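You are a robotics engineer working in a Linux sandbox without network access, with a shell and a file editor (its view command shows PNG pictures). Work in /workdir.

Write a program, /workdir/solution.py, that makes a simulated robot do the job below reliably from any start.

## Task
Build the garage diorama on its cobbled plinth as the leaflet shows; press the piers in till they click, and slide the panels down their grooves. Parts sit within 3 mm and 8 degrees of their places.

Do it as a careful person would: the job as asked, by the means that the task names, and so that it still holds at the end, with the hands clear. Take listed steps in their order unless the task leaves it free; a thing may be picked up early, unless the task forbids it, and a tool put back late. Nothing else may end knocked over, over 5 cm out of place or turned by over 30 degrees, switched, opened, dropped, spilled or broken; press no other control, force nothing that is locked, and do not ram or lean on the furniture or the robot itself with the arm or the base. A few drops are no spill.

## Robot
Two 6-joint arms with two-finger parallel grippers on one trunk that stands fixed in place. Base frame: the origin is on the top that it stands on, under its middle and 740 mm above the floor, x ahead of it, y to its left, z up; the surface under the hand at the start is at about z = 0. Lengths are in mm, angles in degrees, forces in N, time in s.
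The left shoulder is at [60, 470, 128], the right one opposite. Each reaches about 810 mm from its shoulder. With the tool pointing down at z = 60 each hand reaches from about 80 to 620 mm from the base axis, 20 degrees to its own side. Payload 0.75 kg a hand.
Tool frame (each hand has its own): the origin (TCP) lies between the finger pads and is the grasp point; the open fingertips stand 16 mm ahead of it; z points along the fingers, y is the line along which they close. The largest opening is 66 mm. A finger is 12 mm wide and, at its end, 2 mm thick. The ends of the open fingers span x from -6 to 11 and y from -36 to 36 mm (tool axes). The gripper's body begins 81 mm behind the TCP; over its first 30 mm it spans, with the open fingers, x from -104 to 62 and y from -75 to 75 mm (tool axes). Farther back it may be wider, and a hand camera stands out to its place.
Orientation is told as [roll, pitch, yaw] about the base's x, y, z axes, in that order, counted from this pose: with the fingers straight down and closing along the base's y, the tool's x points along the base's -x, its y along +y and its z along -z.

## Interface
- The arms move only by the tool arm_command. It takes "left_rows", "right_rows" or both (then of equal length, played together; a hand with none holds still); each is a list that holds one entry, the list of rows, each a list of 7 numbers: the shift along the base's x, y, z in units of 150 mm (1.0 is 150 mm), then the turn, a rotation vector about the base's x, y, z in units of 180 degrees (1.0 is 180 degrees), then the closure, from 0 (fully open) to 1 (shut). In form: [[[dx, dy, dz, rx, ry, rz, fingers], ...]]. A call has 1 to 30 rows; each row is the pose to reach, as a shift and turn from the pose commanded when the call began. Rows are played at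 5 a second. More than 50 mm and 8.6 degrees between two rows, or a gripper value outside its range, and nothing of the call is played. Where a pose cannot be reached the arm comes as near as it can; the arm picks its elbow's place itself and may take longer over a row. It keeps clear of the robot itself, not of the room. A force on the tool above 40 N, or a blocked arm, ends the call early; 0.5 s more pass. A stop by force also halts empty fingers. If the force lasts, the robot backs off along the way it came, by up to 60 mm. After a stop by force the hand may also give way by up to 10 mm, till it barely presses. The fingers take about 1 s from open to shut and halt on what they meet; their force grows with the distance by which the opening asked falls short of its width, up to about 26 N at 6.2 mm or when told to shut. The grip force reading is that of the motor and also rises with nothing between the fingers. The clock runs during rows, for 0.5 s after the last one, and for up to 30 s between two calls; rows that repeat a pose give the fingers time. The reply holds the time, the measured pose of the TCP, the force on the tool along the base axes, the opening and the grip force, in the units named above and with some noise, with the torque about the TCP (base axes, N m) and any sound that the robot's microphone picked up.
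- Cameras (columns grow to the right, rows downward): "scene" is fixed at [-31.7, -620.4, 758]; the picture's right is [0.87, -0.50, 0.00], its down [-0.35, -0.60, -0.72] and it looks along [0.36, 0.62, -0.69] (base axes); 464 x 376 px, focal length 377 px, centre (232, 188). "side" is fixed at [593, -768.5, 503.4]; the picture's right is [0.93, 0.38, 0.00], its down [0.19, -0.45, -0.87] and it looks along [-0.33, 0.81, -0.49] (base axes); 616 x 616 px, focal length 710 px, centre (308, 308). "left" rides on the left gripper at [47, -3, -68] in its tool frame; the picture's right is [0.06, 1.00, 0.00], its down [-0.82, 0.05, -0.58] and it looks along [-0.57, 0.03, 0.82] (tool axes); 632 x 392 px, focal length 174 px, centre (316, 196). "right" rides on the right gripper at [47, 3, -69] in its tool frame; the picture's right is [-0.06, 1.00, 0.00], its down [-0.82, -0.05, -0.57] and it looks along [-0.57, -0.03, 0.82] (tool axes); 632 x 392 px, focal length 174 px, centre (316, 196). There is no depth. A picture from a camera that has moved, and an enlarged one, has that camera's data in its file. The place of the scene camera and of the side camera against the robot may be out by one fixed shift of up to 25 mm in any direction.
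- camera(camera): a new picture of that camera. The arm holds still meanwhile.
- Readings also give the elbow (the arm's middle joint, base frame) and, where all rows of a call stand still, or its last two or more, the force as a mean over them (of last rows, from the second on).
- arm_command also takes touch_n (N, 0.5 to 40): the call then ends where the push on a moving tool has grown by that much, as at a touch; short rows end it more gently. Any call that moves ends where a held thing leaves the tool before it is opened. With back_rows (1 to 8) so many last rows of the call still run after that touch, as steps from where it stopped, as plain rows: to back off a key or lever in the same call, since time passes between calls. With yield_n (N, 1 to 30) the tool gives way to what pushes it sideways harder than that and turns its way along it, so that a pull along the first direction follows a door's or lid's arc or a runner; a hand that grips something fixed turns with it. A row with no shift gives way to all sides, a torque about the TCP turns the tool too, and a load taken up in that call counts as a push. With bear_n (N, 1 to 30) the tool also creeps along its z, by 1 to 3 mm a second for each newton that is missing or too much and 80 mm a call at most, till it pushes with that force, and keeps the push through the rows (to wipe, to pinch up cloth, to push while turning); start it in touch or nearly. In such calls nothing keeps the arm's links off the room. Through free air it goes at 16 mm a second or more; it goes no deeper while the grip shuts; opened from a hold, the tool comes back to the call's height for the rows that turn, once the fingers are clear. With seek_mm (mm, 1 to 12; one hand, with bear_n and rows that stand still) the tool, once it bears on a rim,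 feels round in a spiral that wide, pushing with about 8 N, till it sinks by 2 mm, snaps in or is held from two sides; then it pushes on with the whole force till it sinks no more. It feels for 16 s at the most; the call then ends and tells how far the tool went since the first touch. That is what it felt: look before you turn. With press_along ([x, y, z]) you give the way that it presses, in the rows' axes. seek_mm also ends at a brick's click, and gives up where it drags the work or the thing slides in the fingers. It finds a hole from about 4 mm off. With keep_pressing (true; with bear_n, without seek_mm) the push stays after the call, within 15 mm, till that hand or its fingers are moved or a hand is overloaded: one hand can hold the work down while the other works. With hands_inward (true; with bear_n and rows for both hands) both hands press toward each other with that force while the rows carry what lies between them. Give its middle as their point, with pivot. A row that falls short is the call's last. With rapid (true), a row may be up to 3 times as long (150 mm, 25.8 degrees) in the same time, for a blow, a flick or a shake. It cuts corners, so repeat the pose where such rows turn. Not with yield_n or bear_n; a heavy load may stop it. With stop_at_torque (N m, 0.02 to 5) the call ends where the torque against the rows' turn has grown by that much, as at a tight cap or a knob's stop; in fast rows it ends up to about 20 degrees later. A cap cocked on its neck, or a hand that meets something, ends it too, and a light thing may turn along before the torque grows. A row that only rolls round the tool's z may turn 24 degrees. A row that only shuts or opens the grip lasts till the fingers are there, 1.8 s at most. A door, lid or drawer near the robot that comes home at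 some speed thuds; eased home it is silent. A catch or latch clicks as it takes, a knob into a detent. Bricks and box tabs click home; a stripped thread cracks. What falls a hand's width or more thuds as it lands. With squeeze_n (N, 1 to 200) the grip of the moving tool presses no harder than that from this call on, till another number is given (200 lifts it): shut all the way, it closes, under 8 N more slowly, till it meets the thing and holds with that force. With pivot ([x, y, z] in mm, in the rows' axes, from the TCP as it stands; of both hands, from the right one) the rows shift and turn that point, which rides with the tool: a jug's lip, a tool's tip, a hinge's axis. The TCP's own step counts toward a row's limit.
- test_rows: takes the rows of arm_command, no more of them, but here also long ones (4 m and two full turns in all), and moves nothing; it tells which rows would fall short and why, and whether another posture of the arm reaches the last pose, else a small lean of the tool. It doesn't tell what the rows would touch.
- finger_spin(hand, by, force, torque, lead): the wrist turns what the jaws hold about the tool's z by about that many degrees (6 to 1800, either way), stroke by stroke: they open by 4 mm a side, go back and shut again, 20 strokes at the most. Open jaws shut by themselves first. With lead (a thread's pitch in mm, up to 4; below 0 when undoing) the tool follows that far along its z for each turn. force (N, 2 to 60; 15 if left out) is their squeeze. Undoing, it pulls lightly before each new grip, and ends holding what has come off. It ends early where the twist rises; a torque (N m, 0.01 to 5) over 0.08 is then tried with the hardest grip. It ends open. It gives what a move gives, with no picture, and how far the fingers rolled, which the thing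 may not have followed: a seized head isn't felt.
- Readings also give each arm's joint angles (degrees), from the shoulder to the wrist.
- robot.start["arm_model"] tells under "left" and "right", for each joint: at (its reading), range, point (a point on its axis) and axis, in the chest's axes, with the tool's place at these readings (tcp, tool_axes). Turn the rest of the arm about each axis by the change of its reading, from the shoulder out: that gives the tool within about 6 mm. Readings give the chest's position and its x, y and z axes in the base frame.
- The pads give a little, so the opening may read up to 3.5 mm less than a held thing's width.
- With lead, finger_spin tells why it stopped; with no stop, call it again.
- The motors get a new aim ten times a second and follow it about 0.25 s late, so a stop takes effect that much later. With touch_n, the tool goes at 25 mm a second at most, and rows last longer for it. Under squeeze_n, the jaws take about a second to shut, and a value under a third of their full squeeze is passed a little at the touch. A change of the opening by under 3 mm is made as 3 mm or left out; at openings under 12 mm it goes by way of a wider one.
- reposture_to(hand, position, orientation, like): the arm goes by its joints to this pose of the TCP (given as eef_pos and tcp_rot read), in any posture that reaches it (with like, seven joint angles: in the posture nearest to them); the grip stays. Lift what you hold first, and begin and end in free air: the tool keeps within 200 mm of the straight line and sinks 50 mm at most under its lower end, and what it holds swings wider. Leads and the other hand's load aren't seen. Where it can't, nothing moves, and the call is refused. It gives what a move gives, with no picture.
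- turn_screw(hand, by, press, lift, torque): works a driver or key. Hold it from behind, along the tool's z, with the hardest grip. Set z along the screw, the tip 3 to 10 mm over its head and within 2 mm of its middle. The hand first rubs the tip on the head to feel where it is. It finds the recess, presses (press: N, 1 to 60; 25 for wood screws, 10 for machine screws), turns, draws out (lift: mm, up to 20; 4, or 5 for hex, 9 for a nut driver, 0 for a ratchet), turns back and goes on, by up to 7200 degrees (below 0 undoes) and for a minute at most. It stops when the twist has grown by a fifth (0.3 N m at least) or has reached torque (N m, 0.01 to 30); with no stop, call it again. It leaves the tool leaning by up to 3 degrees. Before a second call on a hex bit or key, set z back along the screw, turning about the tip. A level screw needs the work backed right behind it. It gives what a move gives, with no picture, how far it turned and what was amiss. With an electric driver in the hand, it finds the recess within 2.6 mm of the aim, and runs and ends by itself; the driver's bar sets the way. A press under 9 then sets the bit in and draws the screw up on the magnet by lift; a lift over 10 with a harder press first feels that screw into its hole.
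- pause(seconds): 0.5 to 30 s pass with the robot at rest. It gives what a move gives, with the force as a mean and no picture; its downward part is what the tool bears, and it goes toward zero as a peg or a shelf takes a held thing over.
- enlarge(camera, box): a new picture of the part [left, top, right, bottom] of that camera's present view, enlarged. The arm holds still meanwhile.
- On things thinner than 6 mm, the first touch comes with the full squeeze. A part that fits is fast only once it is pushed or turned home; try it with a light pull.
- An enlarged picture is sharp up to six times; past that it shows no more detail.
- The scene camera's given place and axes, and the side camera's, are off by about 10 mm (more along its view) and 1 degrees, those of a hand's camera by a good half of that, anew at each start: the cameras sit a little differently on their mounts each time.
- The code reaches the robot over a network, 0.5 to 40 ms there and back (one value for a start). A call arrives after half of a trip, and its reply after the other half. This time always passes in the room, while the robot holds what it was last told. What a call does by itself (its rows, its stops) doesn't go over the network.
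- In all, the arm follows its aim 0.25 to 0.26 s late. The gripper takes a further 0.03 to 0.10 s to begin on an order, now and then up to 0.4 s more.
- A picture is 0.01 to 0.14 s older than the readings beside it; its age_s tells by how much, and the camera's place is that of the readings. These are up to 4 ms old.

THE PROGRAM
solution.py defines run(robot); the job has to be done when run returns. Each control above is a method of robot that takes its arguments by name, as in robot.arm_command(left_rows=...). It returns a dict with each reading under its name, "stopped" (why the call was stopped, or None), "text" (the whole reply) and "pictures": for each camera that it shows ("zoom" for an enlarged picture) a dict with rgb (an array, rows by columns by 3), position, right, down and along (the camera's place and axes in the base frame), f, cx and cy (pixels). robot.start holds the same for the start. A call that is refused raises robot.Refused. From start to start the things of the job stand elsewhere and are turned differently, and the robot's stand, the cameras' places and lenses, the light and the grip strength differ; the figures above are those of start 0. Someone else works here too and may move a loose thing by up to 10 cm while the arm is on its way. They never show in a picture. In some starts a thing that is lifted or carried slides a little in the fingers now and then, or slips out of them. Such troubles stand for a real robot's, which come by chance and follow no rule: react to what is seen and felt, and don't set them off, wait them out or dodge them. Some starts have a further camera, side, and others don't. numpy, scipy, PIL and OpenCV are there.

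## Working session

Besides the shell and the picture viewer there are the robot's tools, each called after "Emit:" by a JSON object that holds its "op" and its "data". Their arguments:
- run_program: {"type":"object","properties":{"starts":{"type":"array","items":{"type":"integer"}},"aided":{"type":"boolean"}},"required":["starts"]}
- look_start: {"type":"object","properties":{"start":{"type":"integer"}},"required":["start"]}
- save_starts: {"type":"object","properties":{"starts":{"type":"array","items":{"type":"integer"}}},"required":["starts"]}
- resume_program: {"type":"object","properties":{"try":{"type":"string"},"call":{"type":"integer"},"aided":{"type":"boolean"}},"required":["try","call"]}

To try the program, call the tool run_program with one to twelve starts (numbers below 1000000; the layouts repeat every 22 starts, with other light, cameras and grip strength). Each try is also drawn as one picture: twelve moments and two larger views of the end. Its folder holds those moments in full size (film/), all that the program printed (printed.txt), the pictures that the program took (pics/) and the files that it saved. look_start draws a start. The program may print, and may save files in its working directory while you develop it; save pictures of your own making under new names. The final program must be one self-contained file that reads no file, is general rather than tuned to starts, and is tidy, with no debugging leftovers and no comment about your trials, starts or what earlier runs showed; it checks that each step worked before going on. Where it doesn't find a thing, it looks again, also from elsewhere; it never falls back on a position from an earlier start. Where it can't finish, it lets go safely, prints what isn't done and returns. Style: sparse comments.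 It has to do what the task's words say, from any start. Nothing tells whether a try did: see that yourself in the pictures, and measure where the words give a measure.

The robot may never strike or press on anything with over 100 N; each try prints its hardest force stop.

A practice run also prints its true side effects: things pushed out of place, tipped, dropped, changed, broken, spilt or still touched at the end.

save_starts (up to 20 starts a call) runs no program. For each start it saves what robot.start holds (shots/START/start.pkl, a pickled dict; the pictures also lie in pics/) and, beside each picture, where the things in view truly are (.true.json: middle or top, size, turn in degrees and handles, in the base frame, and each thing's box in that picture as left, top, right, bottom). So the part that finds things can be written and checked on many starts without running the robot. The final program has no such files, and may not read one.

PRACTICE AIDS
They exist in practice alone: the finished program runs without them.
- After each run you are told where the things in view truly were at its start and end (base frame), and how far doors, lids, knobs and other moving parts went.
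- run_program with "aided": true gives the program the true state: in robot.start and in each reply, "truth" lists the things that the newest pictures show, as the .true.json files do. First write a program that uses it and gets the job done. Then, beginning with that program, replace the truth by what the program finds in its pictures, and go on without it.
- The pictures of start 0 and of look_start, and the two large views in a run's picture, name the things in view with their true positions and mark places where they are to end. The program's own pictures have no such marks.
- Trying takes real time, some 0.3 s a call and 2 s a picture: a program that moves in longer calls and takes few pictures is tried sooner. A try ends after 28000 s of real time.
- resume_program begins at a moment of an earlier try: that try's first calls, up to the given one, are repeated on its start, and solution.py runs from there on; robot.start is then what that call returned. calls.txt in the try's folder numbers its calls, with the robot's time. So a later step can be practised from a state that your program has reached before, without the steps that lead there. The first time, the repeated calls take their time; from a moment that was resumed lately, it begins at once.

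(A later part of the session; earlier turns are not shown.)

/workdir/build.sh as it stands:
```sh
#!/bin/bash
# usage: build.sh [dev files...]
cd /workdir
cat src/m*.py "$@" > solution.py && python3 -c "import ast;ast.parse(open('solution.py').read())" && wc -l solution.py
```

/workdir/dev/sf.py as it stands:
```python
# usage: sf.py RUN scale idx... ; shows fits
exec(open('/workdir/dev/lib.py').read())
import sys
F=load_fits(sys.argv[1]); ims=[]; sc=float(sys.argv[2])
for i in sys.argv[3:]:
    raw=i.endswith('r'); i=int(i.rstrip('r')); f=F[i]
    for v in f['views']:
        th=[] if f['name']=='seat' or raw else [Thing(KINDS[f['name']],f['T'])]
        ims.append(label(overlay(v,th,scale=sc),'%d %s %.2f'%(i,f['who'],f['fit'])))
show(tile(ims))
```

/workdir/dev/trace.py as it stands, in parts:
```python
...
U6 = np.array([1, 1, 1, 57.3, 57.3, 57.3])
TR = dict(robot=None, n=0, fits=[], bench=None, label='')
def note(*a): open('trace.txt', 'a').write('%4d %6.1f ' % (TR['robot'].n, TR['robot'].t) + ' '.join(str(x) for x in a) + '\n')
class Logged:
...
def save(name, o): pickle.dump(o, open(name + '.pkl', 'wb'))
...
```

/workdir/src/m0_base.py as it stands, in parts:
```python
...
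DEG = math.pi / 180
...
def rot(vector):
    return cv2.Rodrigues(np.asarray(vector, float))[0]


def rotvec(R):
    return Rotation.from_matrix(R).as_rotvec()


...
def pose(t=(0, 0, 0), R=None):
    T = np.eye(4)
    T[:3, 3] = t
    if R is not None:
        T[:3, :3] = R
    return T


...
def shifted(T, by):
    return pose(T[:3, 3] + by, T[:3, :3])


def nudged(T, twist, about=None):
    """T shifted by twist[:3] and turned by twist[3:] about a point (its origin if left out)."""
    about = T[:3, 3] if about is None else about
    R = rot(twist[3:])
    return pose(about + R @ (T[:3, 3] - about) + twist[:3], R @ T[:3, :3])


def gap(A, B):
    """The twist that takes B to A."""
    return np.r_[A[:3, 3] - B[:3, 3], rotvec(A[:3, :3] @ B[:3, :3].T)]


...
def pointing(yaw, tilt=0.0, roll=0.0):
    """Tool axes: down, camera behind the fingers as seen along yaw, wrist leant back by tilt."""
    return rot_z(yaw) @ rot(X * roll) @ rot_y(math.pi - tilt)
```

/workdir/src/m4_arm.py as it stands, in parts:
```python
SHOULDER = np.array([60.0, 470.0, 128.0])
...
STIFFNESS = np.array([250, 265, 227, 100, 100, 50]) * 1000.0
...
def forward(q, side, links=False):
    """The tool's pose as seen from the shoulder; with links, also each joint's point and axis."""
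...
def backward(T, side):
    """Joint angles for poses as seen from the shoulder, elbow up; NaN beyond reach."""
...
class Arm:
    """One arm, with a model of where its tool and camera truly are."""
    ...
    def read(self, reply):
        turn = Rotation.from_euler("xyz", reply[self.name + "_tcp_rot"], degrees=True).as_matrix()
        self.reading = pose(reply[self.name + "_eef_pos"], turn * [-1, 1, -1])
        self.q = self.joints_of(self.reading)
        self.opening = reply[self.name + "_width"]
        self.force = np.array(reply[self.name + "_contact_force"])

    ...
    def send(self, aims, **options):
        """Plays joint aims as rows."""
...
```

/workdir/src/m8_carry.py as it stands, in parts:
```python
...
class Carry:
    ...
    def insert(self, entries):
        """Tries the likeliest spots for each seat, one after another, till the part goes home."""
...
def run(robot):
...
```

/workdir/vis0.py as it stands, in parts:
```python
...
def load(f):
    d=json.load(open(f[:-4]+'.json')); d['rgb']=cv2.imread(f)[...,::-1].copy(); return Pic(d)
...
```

```bash
cd /workdir && cat > dev/jl.py <<'EOF'
exec(open('/workdir/dev/lib.py').read())
import sys
def joint_log(run,name):
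    L=pickle.load(open('/workdir/runs/%s/log.pkl'%run,'rb')); side=1 if name=='right' else -1; sh=SHOULDER*[1,-side,1]
    def rd(r):
        turn = Rotation.from_euler("xyz", r[name + "_tcp_rot"], degrees=True).as_matrix(); return pose(r[name + "_eef_pos"], turn * [-1, 1, -1])
    out=[]; cmd=None; prev=None
    for e in L:
        r=e['reply']
        if name+'_eef_pos' not in r: continue
        T=rd(r); q=backward(shifted(T,-sh),side)
        if name+'_rows' in e['args']:
            rows=e['args'][name+'_rows'][0]
            if cmd is None: cmd=S0[name]
            row=np.array(rows[-1]); cmd=nudged(cmd,np.r_[row[:3]*150,row[3:6]*np.pi]); aim=backward(shifted(cmd,-sh),side)
            out.append(dict(n=e['n'],rows=len(rows),aim=aim,q=q,before=prev,T=T,cmd=cmd,F=np.array(r[name+'_contact_force']),w=r[name+'_width'],ja=np.array(r[name+'_joint angles']),stopped=r['stopped']))
            if r['stopped']: cmd=T
        prev=q
    return out
def start_of(run):
    s=int(run.split('start')[1]); L=pickle.load(open('/workdir/runs/%s/log.pkl'%run,'rb'))
    st=L[0].get('start') or pickle.load(open('/workdir/shots/%d/start.pkl'%s,'rb'))
    return {n:pose(st[n + "_eef_pos"], Rotation.from_euler("xyz", st[n + "_tcp_rot"], degrees=True).as_matrix() * [-1, 1, -1]) for n in ('left','right')}
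if __name__=='__main__':
    S0=start_of(sys.argv[1]); a,b=int(sys.argv[3]),int(sys.argv[4])
    for e in joint_log(sys.argv[1],sys.argv[2]):
        if a<=e['n']<=b: print(e['n'],e['rows'],'aim-before',(e['aim']-e['before'])/DEG,'moved',(e['q']-e['before'])/DEG,'aim-q',(e['aim']-e['q'])/DEG, *(['q',e['q']/DEG] if e['n']==b else []))
EOF
python3 dev/jl.py 021_start0 left 113 130; python3 dev/jl.py 021_start0 right 282 299
```

```text
113 2 aim-before [ 0.45 -2.63  2.08 -1.05 -2.6  -0.14] moved [ 0.01 -0.59  1.9   0.01 -1.62 -0.31] aim-q [ 0.44 -2.03  0.18 -1.06 -0.98  0.16]
114 1 aim-before [ 0.61 -2.49  1.23 -1.21 -2.11 -0.12] moved [ 0.07  0.   -0.02 -0.2  -0.33 -0.25] aim-q [ 0.54 -2.49  1.25 -1.01 -1.77  0.14]
115 1 aim-before [ 0.47 -1.03 -0.2  -0.73 -0.4  -1.19] moved [-0.01 -0.11  0.07  0.13  0.14 -1.25] aim-q [ 0.48 -0.92 -0.27 -0.86 -0.54  0.06]
116 1 aim-before [ 0.7  -1.01 -0.22 -1.29 -1.2   1.04] moved [ 0.22 -0.04 -0.97 -0.34  0.12  0.63] aim-q [ 0.48 -0.98  0.76 -0.95 -1.32  0.4 ]
117 1 aim-before [ 0.52 -1.    1.61 -0.94 -1.54  0.08] moved [-0.01  0.05  1.05  0.1  -0.59 -0.21] aim-q [ 0.53 -1.06  0.56 -1.04 -0.95  0.29]
118 1 aim-before [ 0.6  -1.01 -0.05 -1.09  0.22  0.14] moved [-0.01  0.02 -0.03  0.03  0.76 -0.21] aim-q [ 0.61 -1.04 -0.01 -1.11 -0.55  0.34]
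119 1 aim-before [ 0.69 -1.02 -0.04 -1.19 -1.65  0.19] moved [ 0.11  0.01 -0.68 -0.06  0.03 -0.18] aim-q [ 0.58 -1.03  0.64 -1.14 -1.69  0.37]
120 1 aim-before [ 0.27  0.48  0.12 -1.1  -0.76  0.24] moved [-0.02  0.6   0.1   0.   -0.14 -0.38] aim-q [ 0.29 -0.12  0.02 -1.1  -0.62  0.62]
121 1 aim-before [ 0.76 -3.44  2.37 -1.72 -2.66  2.29] moved [ 0.04 -0.63  0.62 -0.26 -0.8   1.33] aim-q [ 0.72 -2.81  1.75 -1.46 -1.86  0.96]
122 1 aim-before [ 0.71 -1.19  0.25 -1.4   0.03  0.4 ] moved [-0.    0.05 -0.33 -0.23  1.22  0.01] aim-q [ 0.71 -1.23  0.58 -1.17 -1.18  0.39]
123 1 aim-before [ 0.81 -2.9   2.05 -1.32 -2.99  0.39] moved [ 0.17 -0.22  0.79 -0.15 -1.61 -0.1 ] aim-q [ 0.64 -2.68  1.26 -1.18 -1.37  0.49]
124 1 aim-before [ 0.37 -2.62  0.42 -1.32 -0.02  0.42] moved [ 0.01 -0.27 -0.05 -0.09  1.1  -0.01] aim-q [ 0.36 -2.35  0.46 -1.23 -1.13  0.43]
125 1 aim-before [ 0.37  0.22  0.43 -1.33 -2.24  0.42] moved [-0.08  0.72 -0.35 -0.11 -0.65 -0.32] aim-q [ 0.45 -0.5   0.78 -1.22 -1.59  0.74]
126 1 aim-before [ 0.39 -2.81  0.52 -0.16 -0.29  0.5 ] moved [ 0.02 -0.12 -0.38  0.7   1.1   0.14] aim-q [ 0.37 -2.69  0.9  -0.86 -1.38  0.36]
127 1 aim-before [ 0.38 -1.36  0.62 -1.86 -2.21  0.46] moved [ 0.02 -0.21  0.2  -0.79 -1.25  0.05] aim-q [ 0.36 -1.15  0.43 -1.07 -0.96  0.42]
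128 1 aim-before [ 0.38 -2.76  1.88 -0.23 -1.03  0.45] moved [-0.04 -0.34  0.92  0.82  0.11 -0.1 ] aim-q [ 0.41 -2.42  0.95 -1.06 -1.14  0.55]
129 1 aim-before [ 0.39  0.3   0.5  -0.8  -1.06  0.48] moved [-0.08 -0.01  0.6   0.27 -0.34 -0.  ] aim-q [ 0.47  0.31 -0.1  -1.07 -0.72  0.48]
130 1 aim-before [ 0.41  0.55  0.34 -0.87 -0.97  0.48] moved [-0.14 -0.11  0.29  0.42 -0.35 -0.  ] aim-q [ 0.55  0.66  0.05 -1.29 -0.62  0.48] q [ 44.38  45.83  44.97  14.47  74.2  -46.81]
282 3 aim-before [ 0.69  2.2  -0.81  1.85 -0.79 -3.84] moved [ 0.14  0.91 -0.75  1.1   0.8  -1.51] aim-q [ 0.55  1.29 -0.06  0.75 -1.6  -2.33]
283 1 aim-before [ 0.8   1.51  0.7   2.06 -1.94 -3.74] moved [ 0.08  0.2  -0.04  0.54  0.13 -0.7 ] aim-q [ 0.72  1.3   0.74  1.52 -2.08 -3.04]
284 1 aim-before [ 0.78  1.4   0.71  1.55 -1.97 -3.12] moved [ 0.03  0.    0.05  0.14 -0.02 -0.38] aim-q [ 0.75  1.4   0.66  1.41 -1.96 -2.74]
285 1 aim-before [ 0.83  1.6   0.7   1.55 -1.9  -2.88] moved [ 0.09  0.11  0.01  0.31 -0.08 -0.24] aim-q [ 0.73  1.49  0.69  1.24 -1.82 -2.64]
286 1 aim-before [ 0.19  2.1  -0.91 -0.58 -0.58 -1.93] moved [-0.22  0.72 -1.41 -1.59  1.32  0.53] aim-q [ 0.41  1.38  0.5   1.01 -1.9  -2.45]
287 1 aim-before [ 0.81  0.29  0.76  1.2  -1.79 -2.28] moved [-0.    0.05 -0.11 -0.04  0.08 -0.13] aim-q [ 0.82  0.24  0.87  1.24 -1.88 -2.15]
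288 1 aim-before [ 0.87  0.28  0.79  1.21 -1.75 -2.15] moved [ 0.03 -0.04  0.04 -0.   -0.08 -0.18] aim-q [ 0.84  0.32  0.75  1.21 -1.67 -1.97]
289 1 aim-before [ 0.9   0.29  0.78  1.32 -1.63 -2.03] moved [ 0.02  0.03 -0.05 -0.   -0.01  0.03] aim-q [ 0.88  0.27  0.83  1.33 -1.62 -2.06]
290 1 aim-before [ 0.93  0.29  0.79  1.37 -1.48 -2.13] moved [ 0.01  0.01 -0.01  0.   -0.01  0.01] aim-q [ 0.92  0.28  0.8   1.37 -1.47 -2.14]
291 1 aim-before [ 0.97  0.28  0.79  1.46 -1.35 -2.23] moved [-0.01  0.02  0.    0.02  0.09 -0.27] aim-q [ 0.98  0.26  0.79  1.43 -1.45 -1.96]
292 1 aim-before [ 1.02  0.28  0.79  1.55 -1.35 -2.09] moved [ 0.    0.01  0.    0.01 -0.   -0.01] aim-q [ 1.02  0.27  0.79  1.54 -1.35 -2.07]
293 1 aim-before [ 1.07  0.28  0.79  1.67 -1.23 -2.2 ] moved [0. 0. 0. 0. 0. 0.] aim-q [ 1.07  0.28  0.79  1.67 -1.23 -2.2 ]
294 1 aim-before [ 1.12  0.28  0.79  1.77 -1.13 -2.3 ] moved [ 0.09 -0.04  0.03  0.15  0.12 -0.66] aim-q [ 1.03  0.32  0.76  1.61 -1.25 -1.64]
295 1 aim-before [ 0.64  1.51  0.78  1.85 -1.1  -1.89] moved [ 0.21  0.4  -0.    0.84  0.7   0.57] aim-q [ 0.43  1.11  0.79  1.01 -1.8  -2.46]
296 1 aim-before [ 0.59 -1.66  2.2   2.17 -4.07 -3.13] moved [ 0.39 -0.69  0.68  0.33 -1.78 -0.04] aim-q [ 0.2  -0.96  1.52  1.84 -2.29 -3.09]
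297 1 aim-before [-0.26  0.21  0.87  1.52 -0.86 -2.92] moved [-0.15  0.    0.03 -0.07  0.23 -0.69] aim-q [-0.11  0.2   0.84  1.59 -1.09 -2.23]
298 1 aim-before [ 0.46  1.77  0.86  0.52 -1.89 -0.46] moved [-0.37  0.31 -0.28  0.04  0.25  1.2 ] aim-q [ 0.84  1.46  1.14  0.48 -2.13 -1.66]
299 1 aim-before [ 0.46  1.7   0.86  0.52 -1.89 -0.46] moved [-0.03  0.37 -0.53 -0.11  0.34  1.67] aim-q [ 0.49  1.33  1.4   0.63 -2.22 -2.12] q [  26.62   37.22   93.     90.92   59.24 -129.47]
```

```bash
cd /workdir && cat > dev/jl2.py <<'EOF'
__name__='x'
exec(open('/workdir/dev/jl.py').read())
run=sys.argv[1]; S0=start_of(run)
for name in ('left','right'):
    side=1 if name=='right' else -1; sh=SHOULDER*[1,-side,1]
    print(name,'start',S0[name][:3,3],rotvec(S0[name][:3,:3]@pointing(0).T)/DEG)
    E=[e for e in joint_log(run,name) if e['before'] is not None and e['rows']>3 and e['n']<int(sys.argv[2])]
    for e in E[::2]:
        way=np.sign(e['q']-e['before']); print(e['n'],'cmd-read',gap(e['cmd'],e['T'])*U6,'tool',(gap(e['cmd'],e['T'])[3:]@e['T'][:3,:3])/DEG,'lag',(e['aim']-e['q'])/DEG,way.astype(int))
EOF
python3 dev/jl2.py 021_start0 290 | cut -c1-190
```

```text
left start [349.8 226.9 222.4] [ 0.5  0.6 -0.2]
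3 cmd-read [ 4.08 -1.67 -1.32  0.15  0.16 -0.07] tool [-0.17  0.14  0.07] lag [-0.12  1.   -0.79 -0.04  0.01 -0.17] [ 1  1 -1  1 -1  1]
7 cmd-read [-0.51  0.12 -0.22 -1.12 -0.13  0.23] tool [ 0.43  1.05 -0.16] lag [-0.66 -0.41  0.57  1.07 -0.55 -0.8 ] [-1 -1  1  1  1  1]
10 cmd-read [-0.32 -1.64 -0.4  -0.04 -1.58 -0.36] tool [-1.33  0.91  0.21] lag [ 0.8  -0.53  0.6  -1.07 -1.19  0.44] [ 1  1 -1 -1  1 -1]
14 cmd-read [-1.05 -2.34  0.2  -1.29 -1.38 -0.33] tool [-1.68  0.91  0.21] lag [ 0.8  -0.51  0.91 -1.45 -1.68  1.12] [ 1  1 -1 -1  1 -1]
17 cmd-read [-0.12 -0.62  4.01 -1.18  0.55  0.25] tool [ 0.66  1.14 -0.1 ] lag [-0.5  -0.52  0.06  1.13 -0.15 -0.53] [-1 -1  1  1  1  1]
21 cmd-read [ 0.51 -1.41  0.81  0.31 -0.22  0.08] tool [-0.38  0.02 -0.08] lag [ 0.22  0.34 -0.7  -0.38  0.45  0.35] [-1  1 -1  1  1 -1]
25 cmd-read [ 0.18 -2.17 14.27 -0.8  -1.09  0.26] tool [-0.18 -1.36 -0.19] lag [ 0.35 -0.88 -0.96 -0.78  0.65  0.8 ] [-1 -1  1  1 -1  1]
29 cmd-read [-1.52 -0.11  5.06 -0.26 -2.26  0.01] tool [-2.18 -0.51 -0.39] lag [ 0.56 -1.78  1.47 -0.9  -1.65  1.01] [-1 -1  1  1 -1  1]
61 cmd-read [ 0.25  0.91 -4.31  0.85 -0.6   0.29] tool [-1.06  0.17  0.16] lag [ 0.43 -0.17  0.99 -0.62 -1.79  0.3 ] [-1  1  1  1 -1 -1]
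65 cmd-read [ 2.83 -2.32  1.51 -0.92 -1.88 -0.2 ] tool [-0.94  1.87  0.1 ] lag [ 0.11 -0.81  1.01 -0.07 -2.29  0.03] [ 1  1 -1 -1  1 -1]
69 cmd-read [-0.77 -0.67 13.72  0.12 -3.1   0.39] tool [-2.18  2.19  0.43] lag [-0.01 -3.38  2.92 -0.04 -2.65 -0.34] [-1 -1  1  1  1  1]
73 cmd-read [ 3.43 -0.92  0.78 -1.48 -1.13  0.32] tool [-0.26  1.82 -0.42] lag [-0.55 -0.27  0.24  1.25 -1.39 -0.4 ] [-1  1 -1  1  1  1]
77 cmd-read [ 1.47  2.39 15.92 -1.96 -0.99  0.22] tool [ 0.77  1.93 -0.75] lag [-0.57 -1.86 -0.17  0.75 -0.13 -0.27] [ 1 -1  1 -1  1 -1]
96 cmd-read [ 0.66 -0.24 -1.98  0.07  0.6   0.3 ] tool [-0.18  0.59 -0.28] lag [-0.3   0.33 -0.28  0.65  0.07 -0.26] [ 1  1 -1 -1 -1  1]
107 cmd-read [ 0.09 -3.67 13.24 -1.76  0.3   0.26] tool [ 1.54  0.26 -0.91] lag [-0.18 -1.05 -1.06  0.84  0.37 -0.35] [-1 -1 -1  1  1 -1]
143 cmd-read [ 1.8  -1.62  3.68  0.15 -1.26  0.69] tool [-1.42  0.1  -0.21] lag [ 0.39 -0.17 -0.38 -1.28 -0.44  0.99] [-1  1 -1 -1  1  1]
147 cmd-read [-2.12 -3.35 -3.31 -1.36 -0.95 -0.05] tool [-1.36  0.94  0.1 ] lag [ 0.58 -0.39  1.25 -0.21 -2.53  0.52] [ 1  1  1  1 -1  1]
154 cmd-read [ 2.16  0.16  2.45  0.29 -0.41  0.64] tool [-0.54 -0.11 -0.59] lag [ 0.03  0.29 -0.92 -0.55  0.61  0.64] [-1  1 -1 -1  1  1]
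193 cmd-read [ 0.61 -1.05 17.55 -1.11 -1.08  0.15] tool [ 1.09 -1.08 -0.29] lag [ 0.01 -1.24 -1.1   0.08  0.8   0.09] [ 1 -1 -1 -1  1 -1]
203 cmd-read [-0.71 -3.46 17.51 -1.92  0.07 -0.22] tool [ 1.91  0.08 -0.29] lag [-0.04 -1.29 -1.16  0.63  0.5  -0.5 ] [ 1 -1 -1  1  1 -1]
229 cmd-read [ 1.86 -2.16 22.39 -1.6  -2.44  0.72] tool [-2.58 -1.53 -0.21] lag [ 0.42 -1.97 -0.51 -1.28 -0.38  1.21] [ 1 -1 -1 -1  1  1]
233 cmd-read [ 0.42 -1.81 -3.87 -1.37 -0.97  0.24] tool [-1.38  0.97 -0.17] lag [ 0.16 -0.36  1.31 -0.08 -2.63  0.33] [-1  1  1  1 -1 -1]
241 cmd-read [-1.02 -0.22 -1.41 -1.44 -1.07 -0.11] tool [-1.45  1.06  0.14] lag [ 0.02 -1.35  2.47  0.21 -2.9  -0.17] [-1  1 -1 -1  1 -1]
262 cmd-read [-2.14  0.8   0.03  0.39 -1.32  0.39] tool [-1.33 -0.4  -0.35] lag [ 0.74 -1.08  1.05 -1.01 -0.97  0.98] [-1 -1  1 -1  1  1]
right start [349.2 -46.4 219.7] [-0.9  0.6  0.2]
2 cmd-read [-2.52 -1.91 -6.09 -0.87 -0.53  0.12] tool [ 0.92 -0.43 -0.13] lag [ 0.51 -0.76  1.8  -0.98 -1.31  0.36] [-1 -1  1  1 -1 -1]
34 cmd-read [ 1.56  0.9  -6.87 -0.8  -1.33  0.02] tool [ 1.51  0.19 -0.3 ] lag [ 0.71  0.29  1.13 -1.78 -2.05  1.29] [ 1  1  1 -1 -1 -1]
38 cmd-read [ 1.59  3.91 -5.17 -0.34 -1.83  0.77] tool [ 1.9   0.32 -0.6 ] lag [ 1.02 -0.03  0.87 -1.38 -2.07  0.25] [ 1  1 -1 -1  1 -1]
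41 cmd-read [ 0.26  1.24 -6.76  0.41 -1.74 -0.64] tool [ 1.9   0.07 -0.03] lag [ 0.89 -0.63  1.84 -0.71 -3.19  0.69] [-1 -1  1  1 -1  1]
45 cmd-read [ 2.07  2.93 -3.7  -0.43 -0.15 -0.32] tool [0.42 0.01 0.37] lag [ 0.13  0.95 -0.52 -0.34 -0.21  0.5 ] [-1  1 -1  1  1  1]
48 cmd-read [-0.46  1.28  0.3   0.31 -0.33 -0.06] tool [-0.24 -0.37  0.11] lag [ 0.26 -0.01  0.1  -0.5  -0.33  0.68] [ 1 -1  1 -1 -1 -1]
52 cmd-read [ 0.13  0.44  7.1   1.12 -2.22 -0.12] tool [ 2.19 -1.19 -0.12] lag [ 0.6  -1.38  1.35 -1.92 -1.88  1.33] [ 1 -1  1 -1 -1 -1]
56 cmd-read [ 2.5  -0.08 -2.23  1.24 -1.65  0.18] tool [1.77 1.01 0.34] lag [-0.08 -1.43  2.8  -0.26 -3.37  0.57] [-1  1 -1 -1  1 -1]
60 cmd-read [ 0.47 -1.23 -8.56 -0.97 -0.03 -0.37] tool [0.98 0.06 0.35] lag [ 0.5   0.17  1.52 -0.92 -1.33  0.86] [-1 -1  1  1  1  1]
82 cmd-read [  1.06   1.85 -10.53   0.74   0.91   0.08] tool [ 0.82  0.84 -0.1 ] lag [-0.8   1.27  1.19  1.11 -2.08 -1.07] [-1  1  1 -1 -1  1]
86 cmd-read [ 1.03  0.68 -6.72  0.04  1.3  -0.59] tool [0.96 1.05 0.15] lag [-0.66  0.54  0.11  1.27 -0.64 -0.05] [-1  1 -1 -1  1 -1]
90 cmd-read [-1.84  0.62  2.94 -0.94 -1.44  0.4 ] tool [ 1.45 -0.93 -0.38] lag [ 0.56 -1.41  1.42 -1.07 -1.36  0.01] [-1 -1  1  1  1 -1]
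93 cmd-read [ 1.12  3.19 -9.05 -0.52 -1.86 -1.04] tool [2.06 0.72 0.19] lag [ 0.14 -1.35  2.55  0.79 -3.22 -0.02] [-1 -1  1  1 -1  1]
264 cmd-read [ 0.11  3.37 -3.96  1.73 -1.7   0.48] tool [ 2.36  0.7  -0.24] lag [ 0.83 -0.94  1.95 -1.02 -3.16  0.81] [ 1  1 -1 -1 -1 -1]
267 cmd-read [ 1.33  0.77 -8.88  1.6   0.37  0.08] tool [1.24 1.02 0.35] lag [-0.45  0.76  1.55 -1.55 -3.84  1.7 ] [-1  1  1 -1 -1  1]
278 cmd-read [  0.57   0.74 -11.29  -0.59  -0.73  -0.77] tool [ 0.94  0.65 -0.4 ] lag [ 0.33  0.89  0.62  1.34 -1.4  -2.27] [-1  1 -1  1  1 -1]
```

```bash
cd /workdir && cat > dev/jl3.py <<'EOF'
__name__='x'
exec(open('/workdir/dev/jl.py').read())
def grav(q,side):
    T,p,a=forward(q,side,True); out=[]
    for c,js in (((p[2]+p[0])/2,2),((p[2]+p[3])/2,3),(p[3]+T[:3,2]*100-T[:3,0]*0,6),(p[3]+T[:3,0]*100,6)):
        t=(np.cross(a,c-p)[:,2])/300; t[js:]=0; out.append(t)
    return np.array(out).T   # 6x4
for run in sys.argv[2:]:
  S0=start_of(run)
  for name in ('left','right'):
    side=1 if name=='right' else -1; sh=SHOULDER*[1,-side,1]
    E=[e for e in joint_log(run,name) if e['before'] is not None and e['n']<int(sys.argv[1]) and e['T'][2,3]>110 and e['rows']>1]
    G=np.array([grav(e['q'],side) for e in E])*(STIFFNESS[1]/STIFFNESS)[:,None]; Q=np.array([e['q'] for e in E]); M=Q-np.array([e['before'] for e in E]); C=np.array([e['cmd'] for e in E])
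    use=np.abs(M)>3*DEG; W=np.sign(M)
    def res(x,full=False):
        D=C@pose((0,0,0),rot(x[3:6]*DEG)); D[:,:3,3]+=x[:3]-sh
        lag=(backward(D,side)-Q)/DEG; r=lag-W*x[6:12]-G@x[12:16]
        return (r,lag) if full else np.nan_to_num(r[use])
    f=least_squares(lambda x:np.r_[res(x),x[:3]/30,x[12:16]/10],np.zeros(16),loss='soft_l1',f_scale=.1); r,lag=res(f.x,True); x=f.x
    print(run,name,len(E),'off',x[:6],'fric',x[6:12],'grav',x[12:],'mad',np.array([1.48*np.nanmedian(np.abs(r[use[:,j],j])) for j in range(6)]))
    D=S0[name]@pose((0,0,0),rot(x[3:6]*DEG)); print('     cmd0',D[:3,3]+x[:3],rotvec(D[:3,:3]@pointing(0).T)/DEG)
EOF
python3 dev/jl3.py 290 021_start0 020_start0 018_start1 018_start3 018_start4 018_start5 018_start6 018_start7| cut -c1-220
```

```text
021_start0 left 39 off [-0.06  0.29  5.53  0.69 -0.7   0.01] fric [0.09 0.6  0.28 0.16 0.14 0.16] grav [1.49 0.   0.28 0.1 ] mad [0.2  0.24 0.36 0.09 0.26 0.21]
     cmd0 [349.74 227.19 227.93] [-0.19 -0.1  -0.21]
021_start0 right 27 off [-0.07 -0.2  10.49 -1.03 -0.67  0.  ] fric [0.11 0.67 0.55 0.1  0.13 0.21] grav [ 1.02  0.22  0.34 -0.01] mad [0.22 0.3  0.19 0.18 0.16 0.19]
     cmd0 [349.13 -46.6  230.19] [ 0.13 -0.07  0.2 ]
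020_start0 left 50 off [ 0.58 -0.52  5.73  0.69 -0.83 -0.  ] fric [0.01 0.66 0.26 0.15 0.04 0.11] grav [ 0.82  0.67  0.19 -0.14] mad [0.2  0.22 0.34 0.13 0.23 0.21]
     cmd0 [350.38 226.38 228.13] [-0.19 -0.23 -0.2 ]
020_start0 right 49 off [ 0.06 -0.66 10.09 -1.16 -0.61  0.03] fric [0.12 0.69 0.51 0.12 0.15 0.19] grav [ 1.68 -0.16  0.39  0.07] mad [0.25 0.38 0.31 0.09 0.26 0.17]
     cmd0 [349.26 -47.06 229.79] [ 0.26 -0.01  0.17]
018_start1 left 75 off [-0.63  0.7   4.02  0.49 -0.7   0.02] fric [0.1  0.7  0.45 0.18 0.18 0.14] grav [ 2.09 -0.59  0.65  0.03] mad [0.17 0.17 0.22 0.13 0.19 0.17]
     cmd0 [296.07 295.9  326.92] [ 0.01  0.   -0.02]
018_start1 right 17 off [-0.06 -0.26 10.02 -1.2  -0.66 -0.03] fric [0.09 0.6  0.45 0.21 0.17 0.27] grav [ 0.93  0.14  0.42 -0.06] mad [0.12 0.16 0.23 0.08 0.17 0.13]
     cmd0 [288.14 -18.86 229.82] [ 0.3  -0.16  0.24]
018_start3 left 74 off [ 0.45 -0.51  5.35  0.49 -0.95 -0.08] fric [0.05 0.68 0.47 0.15 0.17 0.19] grav [ 1.48 -0.38  0.67 -0.1 ] mad [0.17 0.23 0.27 0.11 0.21 0.23]
     cmd0 [368.45 288.39 227.45] [ 0.01 -0.25 -0.13]
018_start3 right 17 off [-1.   -0.31  9.46 -1.01 -0.71 -0.06] fric [0.05 0.67 0.4  0.03 0.14 0.26] grav [0.81 0.04 0.36 0.18] mad [0.08 0.26 0.12 0.16 0.12 0.21]
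     cmd0 [339.3  -92.41 229.66] [ 0.21 -0.01  0.27]
018_start4 left 72 off [-0.23  0.43  4.96  0.78 -0.65 -0.04] fric [0.06 0.73 0.46 0.17 0.15 0.19] grav [ 1.96 -0.4   0.63 -0.03] mad [0.15 0.18 0.31 0.15 0.2  0.22]
     cmd0 [279.77 216.83 300.46] [-0.08 -0.05  0.04]
018_start4 right 17 off [-0.1   0.07  9.77 -1.2  -0.66 -0.18] fric [0.14 0.67 0.37 0.21 0.2  0.17] grav [ 0.82  0.7   0.2  -0.18] mad [0.12 0.11 0.11 0.1  0.16 0.15]
     cmd0 [287.7  -19.03 229.67] [ 0.3  -0.15  0.38]
018_start5 left 75 off [-0.73  0.96  4.61  0.49 -0.7  -0.05] fric [0.14 0.72 0.42 0.18 0.25 0.19] grav [ 1.28 -0.01  0.43  0.04] mad [0.16 0.22 0.26 0.11 0.22 0.2 ]
     cmd0 [309.67 281.76 319.01] [ 0.01 -0.1  -0.05]
018_start5 right 17 off [-0.01 -0.62 10.03 -1.24 -0.65  0.01] fric [-0.03  0.64  0.49  0.03  0.19  0.28] grav [ 0.55  0.03  0.56 -0.07] mad [0.12 0.15 0.13 0.13 0.12 0.2 ]
     cmd0 [287.69 -23.92 229.63] [ 0.24 -0.15  0.2 ]
018_start6 left 73 off [ 0.14 -0.53  3.98  0.38 -0.63 -0.07] fric [0.08 0.71 0.41 0.2  0.18 0.17] grav [ 1.37  0.05  0.41 -0.01] mad [0.13 0.16 0.16 0.12 0.15 0.2 ]
     cmd0 [324.04 347.67 261.68] [ 0.02 -0.03 -0.03]
018_start6 right 17 off [-0.86 -0.73 11.2  -1.12 -0.75 -0.04] fric [0.11 0.72 0.53 0.17 0.26 0.24] grav [0.97 0.66 0.13 0.04] mad [0.09 0.17 0.19 0.06 0.09 0.16]
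     cmd0 [350.14 -38.03 231.1 ] [ 0.22 -0.15  0.24]
018_start7 left 71 off [ 0.44 -0.81  7.5   0.72 -0.77  0.01] fric [0.02 0.63 0.39 0.17 0.23 0.27] grav [ 0.85  0.23  0.46 -0.1 ] mad [0.15 0.22 0.21 0.1  0.19 0.18]
     cmd0 [317.64 153.99 228.8 ] [-0.02 -0.27 -0.32]
018_start7 right 17 off [-0.66 -0.63  7.74 -0.96 -0.53 -0.1 ] fric [0.13 0.7  0.52 0.09 0.15 0.31] grav [ 0.85  0.07  0.47 -0.03] mad [0.11 0.18 0.26 0.14 0.13 0.17]
     cmd0 [270.04 -99.73 275.34] [ 0.06 -0.03  0.41]
```

```bash
cd /workdir && grep -l reposture *.py dev/*.py runs/*/calls.txt; cat e4.py | head -40; echo; cat e5.py | head -40; head -c 600 runs/021_start0/calls.txt
```

```text
L1=np.array([60.,0,300]);L2=300.;L3=199.7
def rz(a): c,s=np.cos(a),np.sin(a); return np.array([[c,-s,0],[s,c,0],[0,0,1.]])
def ry(a): c,s=np.cos(a),np.sin(a); return np.array([[c,0,s],[0,1,0],[-s,0,c]])
def fk(q,s,full=False):
    S=np.array([60,-470.*s,128]); A=rz(s*q[0]); B=A@ry(q[1]); E=S+B@L1; C=B@ry(q[2]); W=E+C[:,2]*L2; D=C@rz(s*q[3]); F=D@ry(q[4]); R=F@rz(s*q[5]); p=W+R[:,2]*L3
    if full: return p,R,np.array([S,S,E,W,W,W]),np.array([s*A[:,2],A[:,1],A[:,1],s*C[:,2],D[:,1],s*R[:,2]])
    return p,R
def ik(p,R,s,q):
    q=q.copy()
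    for _ in range(8):
        pp,RR,O,A=fk(q,s,True); J=np.r_[np.cross(A,pp-O).T,A.T]
        q+=np.linalg.solve(J,np.r_[p-pp,logR(R@RR.T)])
    return q
def run(robot):
    b=Bot(robot); h='left'; s=-1
    np.set_printoptions(suppress=True,linewidth=160,precision=2)
    b.move('right',[330,-400,260],rpy(0,0,0))
    b.move(h,[380,100,130],rpy(0,0,0))
    def qm(): return np.degrees(ik(*b.pose(h),s,np.radians(np.delete(b.r[h+'_joint angles'],2))))
    q0=np.degrees(ik(*b.cmd[h],s,np.radians(qm())))
    def go(q,**k): b.move(h,*fk(np.radians(q),s),**k); return qm()
    print('hold',np.array([go(q0,hold=0)-q0 for i in range(8)]))
    for j in range(6):
        e=np.eye(6)[j]; go(q0-e*2,hold=0); go(q0,hold=0)
        print('joint',j,'fine up',np.array([(go(q0+e*d,hold=0)-q0)[j] for d in np.arange(1,25)*.02]))
        out=[]
        for k in range(10):
            go(q0-e*(2.5+.1*k),hold=0); out.append((go(q0,hold=0)-q0)[j])
        print('   repeat from below',np.array(out)); out=[]
        for k in range(6):
            go(q0+e*(2.5+.1*k),hold=0); out.append((go(q0,hold=0)-q0)[j])
        print('   repeat from above',np.array(out)); out=[]
        for k in range(6):
            go(q0+e*(2.5+.1*k),hold=0); out.append((go(q0,hold=2,step=1.5)-q0)[j])
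        print('   repeat from above, slow',np.array(out))
    b.dump()

def run(robot):
    b=Bot(robot); h='left'; s=-1
    np.set_printoptions(suppress=True,linewidth=200,precision=1)
    b.move('right',[330,-400,260],rpy(0,0,0))
    b.move(h,[380,100,130],rpy(0,0,0))
    def seq(name,fn,n,**k):
        o=[]
        for i in range(n):
            r=b.call('arm_command',left_rows=[fn(i)],**k); o.append(np.r_[np.array(r['left_eef_pos'])-[380,100,130],r['left_contact_force'],r['time']])
        print(name); print(np.array(o).T[[0,1,2,3,5]], (o[-1][-1]-o[0][-1])/(n-1))
    row=lambda x=0,y=0,z=0,g=0:[x/150,y/150,z/150,0,0,0,g]
    seq('tiny 0.001',lambda i:[row(z=.001*(-1)**i)],20)
    seq('tiny 0.05',lambda i:[row(z=.05*(-1)**i)],20)
    seq('zero',lambda i:[row()],8)
    seq('0.3',lambda i:[row(z=.3*(-1)**i)],20)
    seq('0.3 and back',lambda i:[row(z=.3),row()],20)
    seq('0.3 + hold',lambda i:[row(z=.3*(-1)**i)]*4,20)
    seq('many',lambda i:[row(z=.3*(-1)**k) for k in range(19)]+[row()],12)
    seq('touch',lambda i:[row(z=.3*(-1)**i)],20,touch_n=15)
    seq('grip',lambda i:[row(g=.5*(i%2))],8)
    b.dump()
1 2.7 s arm_command
2 6.0 s arm_command
3 7.8 s arm_command
4 7.8 s camera
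5 10.6 s arm_command
6 10.6 s camera
7 15.6 s arm_command
8 15.6 s camera
9 21.0 s arm_command
10 23.1 s arm_command
11 23.1 s camera
12 25.3 s arm_command
13 25.3 s camera
14 28.4 s arm_command
15 28.4 s camera
16 34.0 s arm_command
17 36.3 s arm_command
18 36.4 s camera
19 38.7 s arm_command
20 38.7 s camera
21 41.5 s arm_command
22 41.5 s camera
23 43.6 s arm_command
24 43.6 s camera
25 45.8 s arm_command
26 45.8 s camera
27 50.4 s arm_command
28 50.4 s camera
29 53.1 s arm_command
30 53.1 s camera
31 59.0 s arm_comm
```

```bash
cd /workdir
cat > dev/d8.py <<'EOF'
def rp(a, q):
    T = shifted(forward(q, a.side), a.shoulder); e = Rotation.from_matrix(T[:3, :3] * [-1, 1, -1]).as_euler('xyz', degrees=True)
    r = a.robot.reposture_to(hand=a.name, position=T[:3, 3].tolist(), orientation=e.tolist(), like=np.insert(a.q / DEG, 2, 0).tolist()); a.read(r); a.aim = q; return r
def run(robot):
    TR['robot'] = robot = Logged(robot); L, R = Arm(robot, 'left'), Arm(robot, 'right')
    r = rp(R, backward(shifted(pose([265, -385, 230], pointing(0)), -R.shoulder), 1)); print(r['text'][:200].replace('\n', ' '), '...', r['text'][-200:], (R.aim - R.q) / DEG)
    a = L; q0 = backward(shifted(pose([465, 15, 140], pointing(-90 * DEG, 20 * DEG)), -a.shoulder), -1); print(q0 / DEG)
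    d = np.array([1, -1, -1, 1, 1, 1]) * 3 * DEG
    def seq(name, f, n):
        o = []; t = robot.t
        for i in range(n): f(i); o.append((a.aim - a.q) / DEG)
        o = np.array(o); print(name, 'dt %.1f' % ((robot.t - t) / n), 'mean', o.mean(0), 'sd', o.std(0)); note(name, '\n', o.T)
    rp(a, q0 + d)
    seq('rp+', lambda i: (rp(a, q0 + d), rp(a, q0)), 6)
    seq('rp-', lambda i: (rp(a, q0 - d), rp(a, q0)), 6)
    seq('rows+', lambda i: (a.send([q0 + d]), a.send([q0])), 8)
    seq('rows-', lambda i: (a.send([q0 - d]), a.send([q0])), 8)
    seq('rp then row', lambda i: (rp(a, q0 + d), a.send([q0])), 8)
    rp(a, q0 + d); seq('rp creep', lambda i: rp(a, q0 - d * i / 30), 10)
    rp(a, q0 + d); seq('row creep', lambda i: a.send([q0 - d * i / 10]), 14)
    save('log', robot.log)
EOF
./build.sh dev/trace.py dev/d8.py
```

```text
1744 solution.py
```

Emit:
{"op": "run_program", "data": {"starts": [0]}}

```text
start 0: the program ran to its end; ended at 87 s after 100 calls; force stops 0; side effects: none; picture: runs/022_start0/film.png
truly, at the start (base frame, mm): long window panel middle [475.0, 370.0, 39.0], turned -90.0 degrees; garage door panel middle [400.0, 370.0, 39.0], turned -90.0 degrees; short window panel middle [475.0, 243.0, 39.0], turned -90.0 degrees; short window panel middle [400.0, 243.0, 39.0], turned -90.0 degrees; low yard panel middle [315.0, 370.0, 23.0], turned -90.0 degrees; low yard panel middle [315.0, 250.0, 23.0], turned -90.0 degrees; slate roof middle [465.0, -302.0, 28.0], turned -81.0 degrees; brick chimney middle [340.0, -386.0, 22.0], turned -35.0 degrees; petrol dispenser middle [325.0, -275.0, 36.0], turned -90.0 degrees; street lantern post middle [325.0, -345.0, 58.0], turned -90.0 degrees; blue oil drum middle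 [208.0, -311.0, 18.0], turned -35.0 degrees; blue oil drum middle [234.0, -395.0, 18.0], turned -147.0 degrees; tall brick pier middle [243.0, 155.0, 43.0], turned -90.0 degrees; tall brick pier middle [243.0, 99.0, 43.0], turned -90.0 degrees; tall brick pier middle [243.0, 43.0, 43.0], turned -90.0 degrees; tall brick pier middle [243.0, -13.0, 43.0], turned -90.0 degrees
truly, at the end (base frame, mm): long window panel middle [475.0, 370.0, 39.0], turned -90.0 degrees; garage door panel middle [400.0, 370.0, 39.0], turned -90.0 degrees; short window panel middle [475.0, 243.0, 39.0], turned -90.0 degrees; short window panel middle [400.0, 243.0, 39.0], turned -90.0 degrees; low yard panel middle [315.0, 370.0, 23.0], turned -90.0 degrees; low yard panel middle [315.0, 250.0, 23.0], turned -90.0 degrees; slate roof middle [465.0, -302.0, 28.0], turned -81.0 degrees; brick chimney middle [340.0, -386.0, 22.0], turned -35.0 degrees; petrol dispenser middle [325.0, -275.0, 36.0], turned -90.0 degrees; street lantern post middle [325.0, -345.0, 58.0], turned -90.0 degrees; blue oil drum middle [208.0, -311.0, 18.0], turned -35.0 degrees; blue oil drum middle [234.0, -395.0, 18.0], turned -147.0 degrees; tall brick pier middle [243.0, 155.0, 43.0], turned -90.0 degrees; tall brick pier middle [243.0, 99.0, 43.0], turned -90.0 degrees; tall brick pier middle [243.0, 43.0, 43.0], turned -90.0 degrees; tall brick pier middle [243.0, -13.0, 43.0], turned -90.0 degrees
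time: 2.3 left_eef_pos: [350.0, 227.3, 222.4] left_tcp_rot: [0.6, 0.5, -0.2] left_contact_force: [-2.5, 1.9, -1.4] left_ft_torque: [-0.14, -0.02, -0.02] left_width: 66.0 left_grip_force: 0.1 left_join ... 0.2
right_joint angles: [22.7, -25.3, 0.0, 114.9, 0.1, 91.3, 22.4]
right_elbow: [-8.8, -499.0, 425.0]
chest position: [-0.1, 0.1, 127.9]
chest axes: [[1.0, 0.0, 0.0], [0.0, 1.0, 0.0], [0.0, 0.0, 1.0]] [-0.16 -0.67 -0.06 -0.12 -0.09  0.14]
[ 43.68  48.02  33.62  14.39  84.43 -45.97]
rp+ dt 1.6 mean [ 0.3  -0.46 -0.1  -0.11 -0.24 -0.18] sd [0.03 0.21 0.37 0.06 0.23 0.14]
rp- dt 1.6 mean [-0.25 -2.37 -0.72  0.25  0.08  0.05] sd [0.03 0.2  0.4  0.07 0.25 0.21]
rows+ dt 1.9 mean [ 0.09 -0.29 -0.57 -0.05  0.03 -0.1 ] sd [0.1  0.66 1.3  0.08 0.73 0.19]
rows- dt 1.9 mean [-0.14 -1.88 -1.31  0.34  0.27 -0.01] sd [0.17 0.68 1.24 0.13 0.51 0.16]
rp then row dt 1.7 mean [ 0.05 -0.1  -1.04 -0.02  0.19 -0.17] sd [0.15 0.6  1.32 0.17 0.72 0.26]
rp creep dt 0.7 mean [-0.08 -0.41 -0.65 -0.01  0.08 -0.05] sd [0.13 0.09 0.26 0.05 0.18 0.1 ]
row creep dt 0.8 mean [-0.1  -0.83  0.03 -0.1  -0.34 -0.08] sd [0.1  0.5  1.04 0.14 0.62 0.17]
```

```bash
cd /workdir && grep -A6 -E "creep|rp then" runs/022_start0/trace.txt | cut -c1-140; python3 - <<'EOF'
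exec(open('/workdir/dev/lib.py').read())
L=pickle.load(open('/workdir/runs/022_start0/log.pkl','rb'))
print(L[-1]['reply']['text'])
EOF
```

```text
  74   67.5 rp then row 
 [[ 0.03  0.2  -0.09  0.04  0.1  -0.16  0.32 -0.09]
 [ 0.74  0.05  0.29 -1.26  0.39 -0.4  -0.63 -0.02]
 [-3.55 -0.46 -2.09  0.46 -2.08 -0.59  0.51 -0.53]
 [ 0.24 -0.07 -0.06 -0.23 -0.03  0.09 -0.28  0.18]
 [ 1.48 -0.38  0.59 -0.58  0.92  0.23 -0.73  0.01]
 [ 0.03 -0.18 -0.3  -0.31  0.42 -0.48 -0.21 -0.34]]
  85   75.7 rp creep 
 [[ 0.22  0.07 -0.01 -0.13 -0.14 -0.12 -0.16 -0.17 -0.22 -0.18]
 [-0.33 -0.47 -0.37 -0.38 -0.29 -0.62 -0.48 -0.43 -0.32 -0.4 ]
 [-0.3  -0.25 -0.72 -0.62 -1.04 -0.51 -0.56 -0.58 -1.11 -0.8 ]
 [ 0.09 -0.03 -0.1   0.02 -0.06 -0.04 -0.04  0.08 -0.   -0.01]
 [-0.14 -0.12  0.1   0.04  0.34 -0.07  0.04  0.05  0.44  0.11]
 [-0.21 -0.19 -0.05 -0.16  0.04  0.04  0.11  0.01 -0.09  0.02]]
 100   87.2 row creep 
 [[ 0.14 -0.15  0.02 -0.01  0.01 -0.08 -0.24 -0.19 -0.06 -0.15 -0.19 -0.19 -0.14 -0.18]
 [-0.18  0.18 -0.06 -0.75 -0.51 -0.81 -1.41 -1.39 -1.24 -0.9  -1.07 -1.23 -0.76 -1.42]
 [-0.85 -2.35 -1.46 -0.43 -0.65 -0.05  1.07  1.04  0.56  0.4   0.65  1.09  0.14  1.32]
 [-0.07 -0.15 -0.13 -0.08 -0.21 -0.25  0.12  0.   -0.21 -0.32  0.2  -0.   -0.2  -0.04]
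 [ 0.09  1.18  0.42 -0.13  0.04 -0.56 -0.95 -0.89 -0.6  -0.42 -0.78 -0.96 -0.05 -1.13]
 [-0.08  0.12  0.3   0.09  0.01 -0.06 -0.2  -0.24 -0.14  0.02 -0.34 -0.3  -0.07 -0.17]]
time: 87.2
left_eef_pos: [502.1, 52.5, 67.4]
left_tcp_rot: [-0.2, -13.7, -88.9]
left_contact_force: [-9.2, 7.0, 0.5]
left_ft_torque: [-0.03, 0.12, -0.01]
left_width: 66.0
left_grip_force: 0.0
left_joint angles: [40.0, 53.4, 0.0, 36.2, 10.4, 81.6, -49.7]
left_elbow: [271.9, 292.0, 259.2]
right_eef_pos: [265.0, -383.9, 226.8]
right_tcp_rot: [-0.2, 0.8, 0.3]
right_contact_force: [5.6, 2.2, 3.3]
right_ft_torque: [-0.03, 0.24, 0.02]
right_width: 66.0
right_grip_force: 0.0
right_joint angles: [22.7, -25.4, 0.0, 115.0, 0.1, 91.3, 22.4]
right_elbow: [-8.8, -499.0, 425.0]
left joints allow a turn about the tool's z of: [120.0, -220.0]
chest position: [-0.1, 0.1, 127.9]
chest axes: [[1.0, 0.0, 0.0], [0.0, 1.0, 0.0], [0.0, 0.0, 1.0]]
```

```bash
cd /workdir && python3 dev/sf.py 021_start0 0.6 22 23 25 26 27 28 29 30 && python3 - <<'EOF'
import pickle
L=pickle.load(open('/workdir/runs/021_start0/log.pkl','rb'))
print([(e['n'],e['reply']['right_width'],e['reply']['right_grip_force']) for e in L if 272<e['n']<396 and 'right_width' in e['reply']][::6])
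EOF
```

```text
[(273, 29.1, 0.0), (283, 15.2, 26.1), (289, 15.2, 25.8), (295, 15.2, 26.6), (301, 15.2, 25.9), (307, 15.2, 26.0), (313, 15.2, 26.3), (319, 15.2, 26.1), (326, 15.2, 26.2), (332, 15.2, 25.8), (338, 15.2, 26.4), (344, 15.2, 26.1), (350, 15.2, 26.5), (356, 15.2, 26.6), (363, 15.2, 26.1), (369, 15.2, 26.0), (375, 15.2, 25.9), (381, 15.5, 25.9), (387, 15.2, 25.3), (393, 15.2, 25.9)]
```

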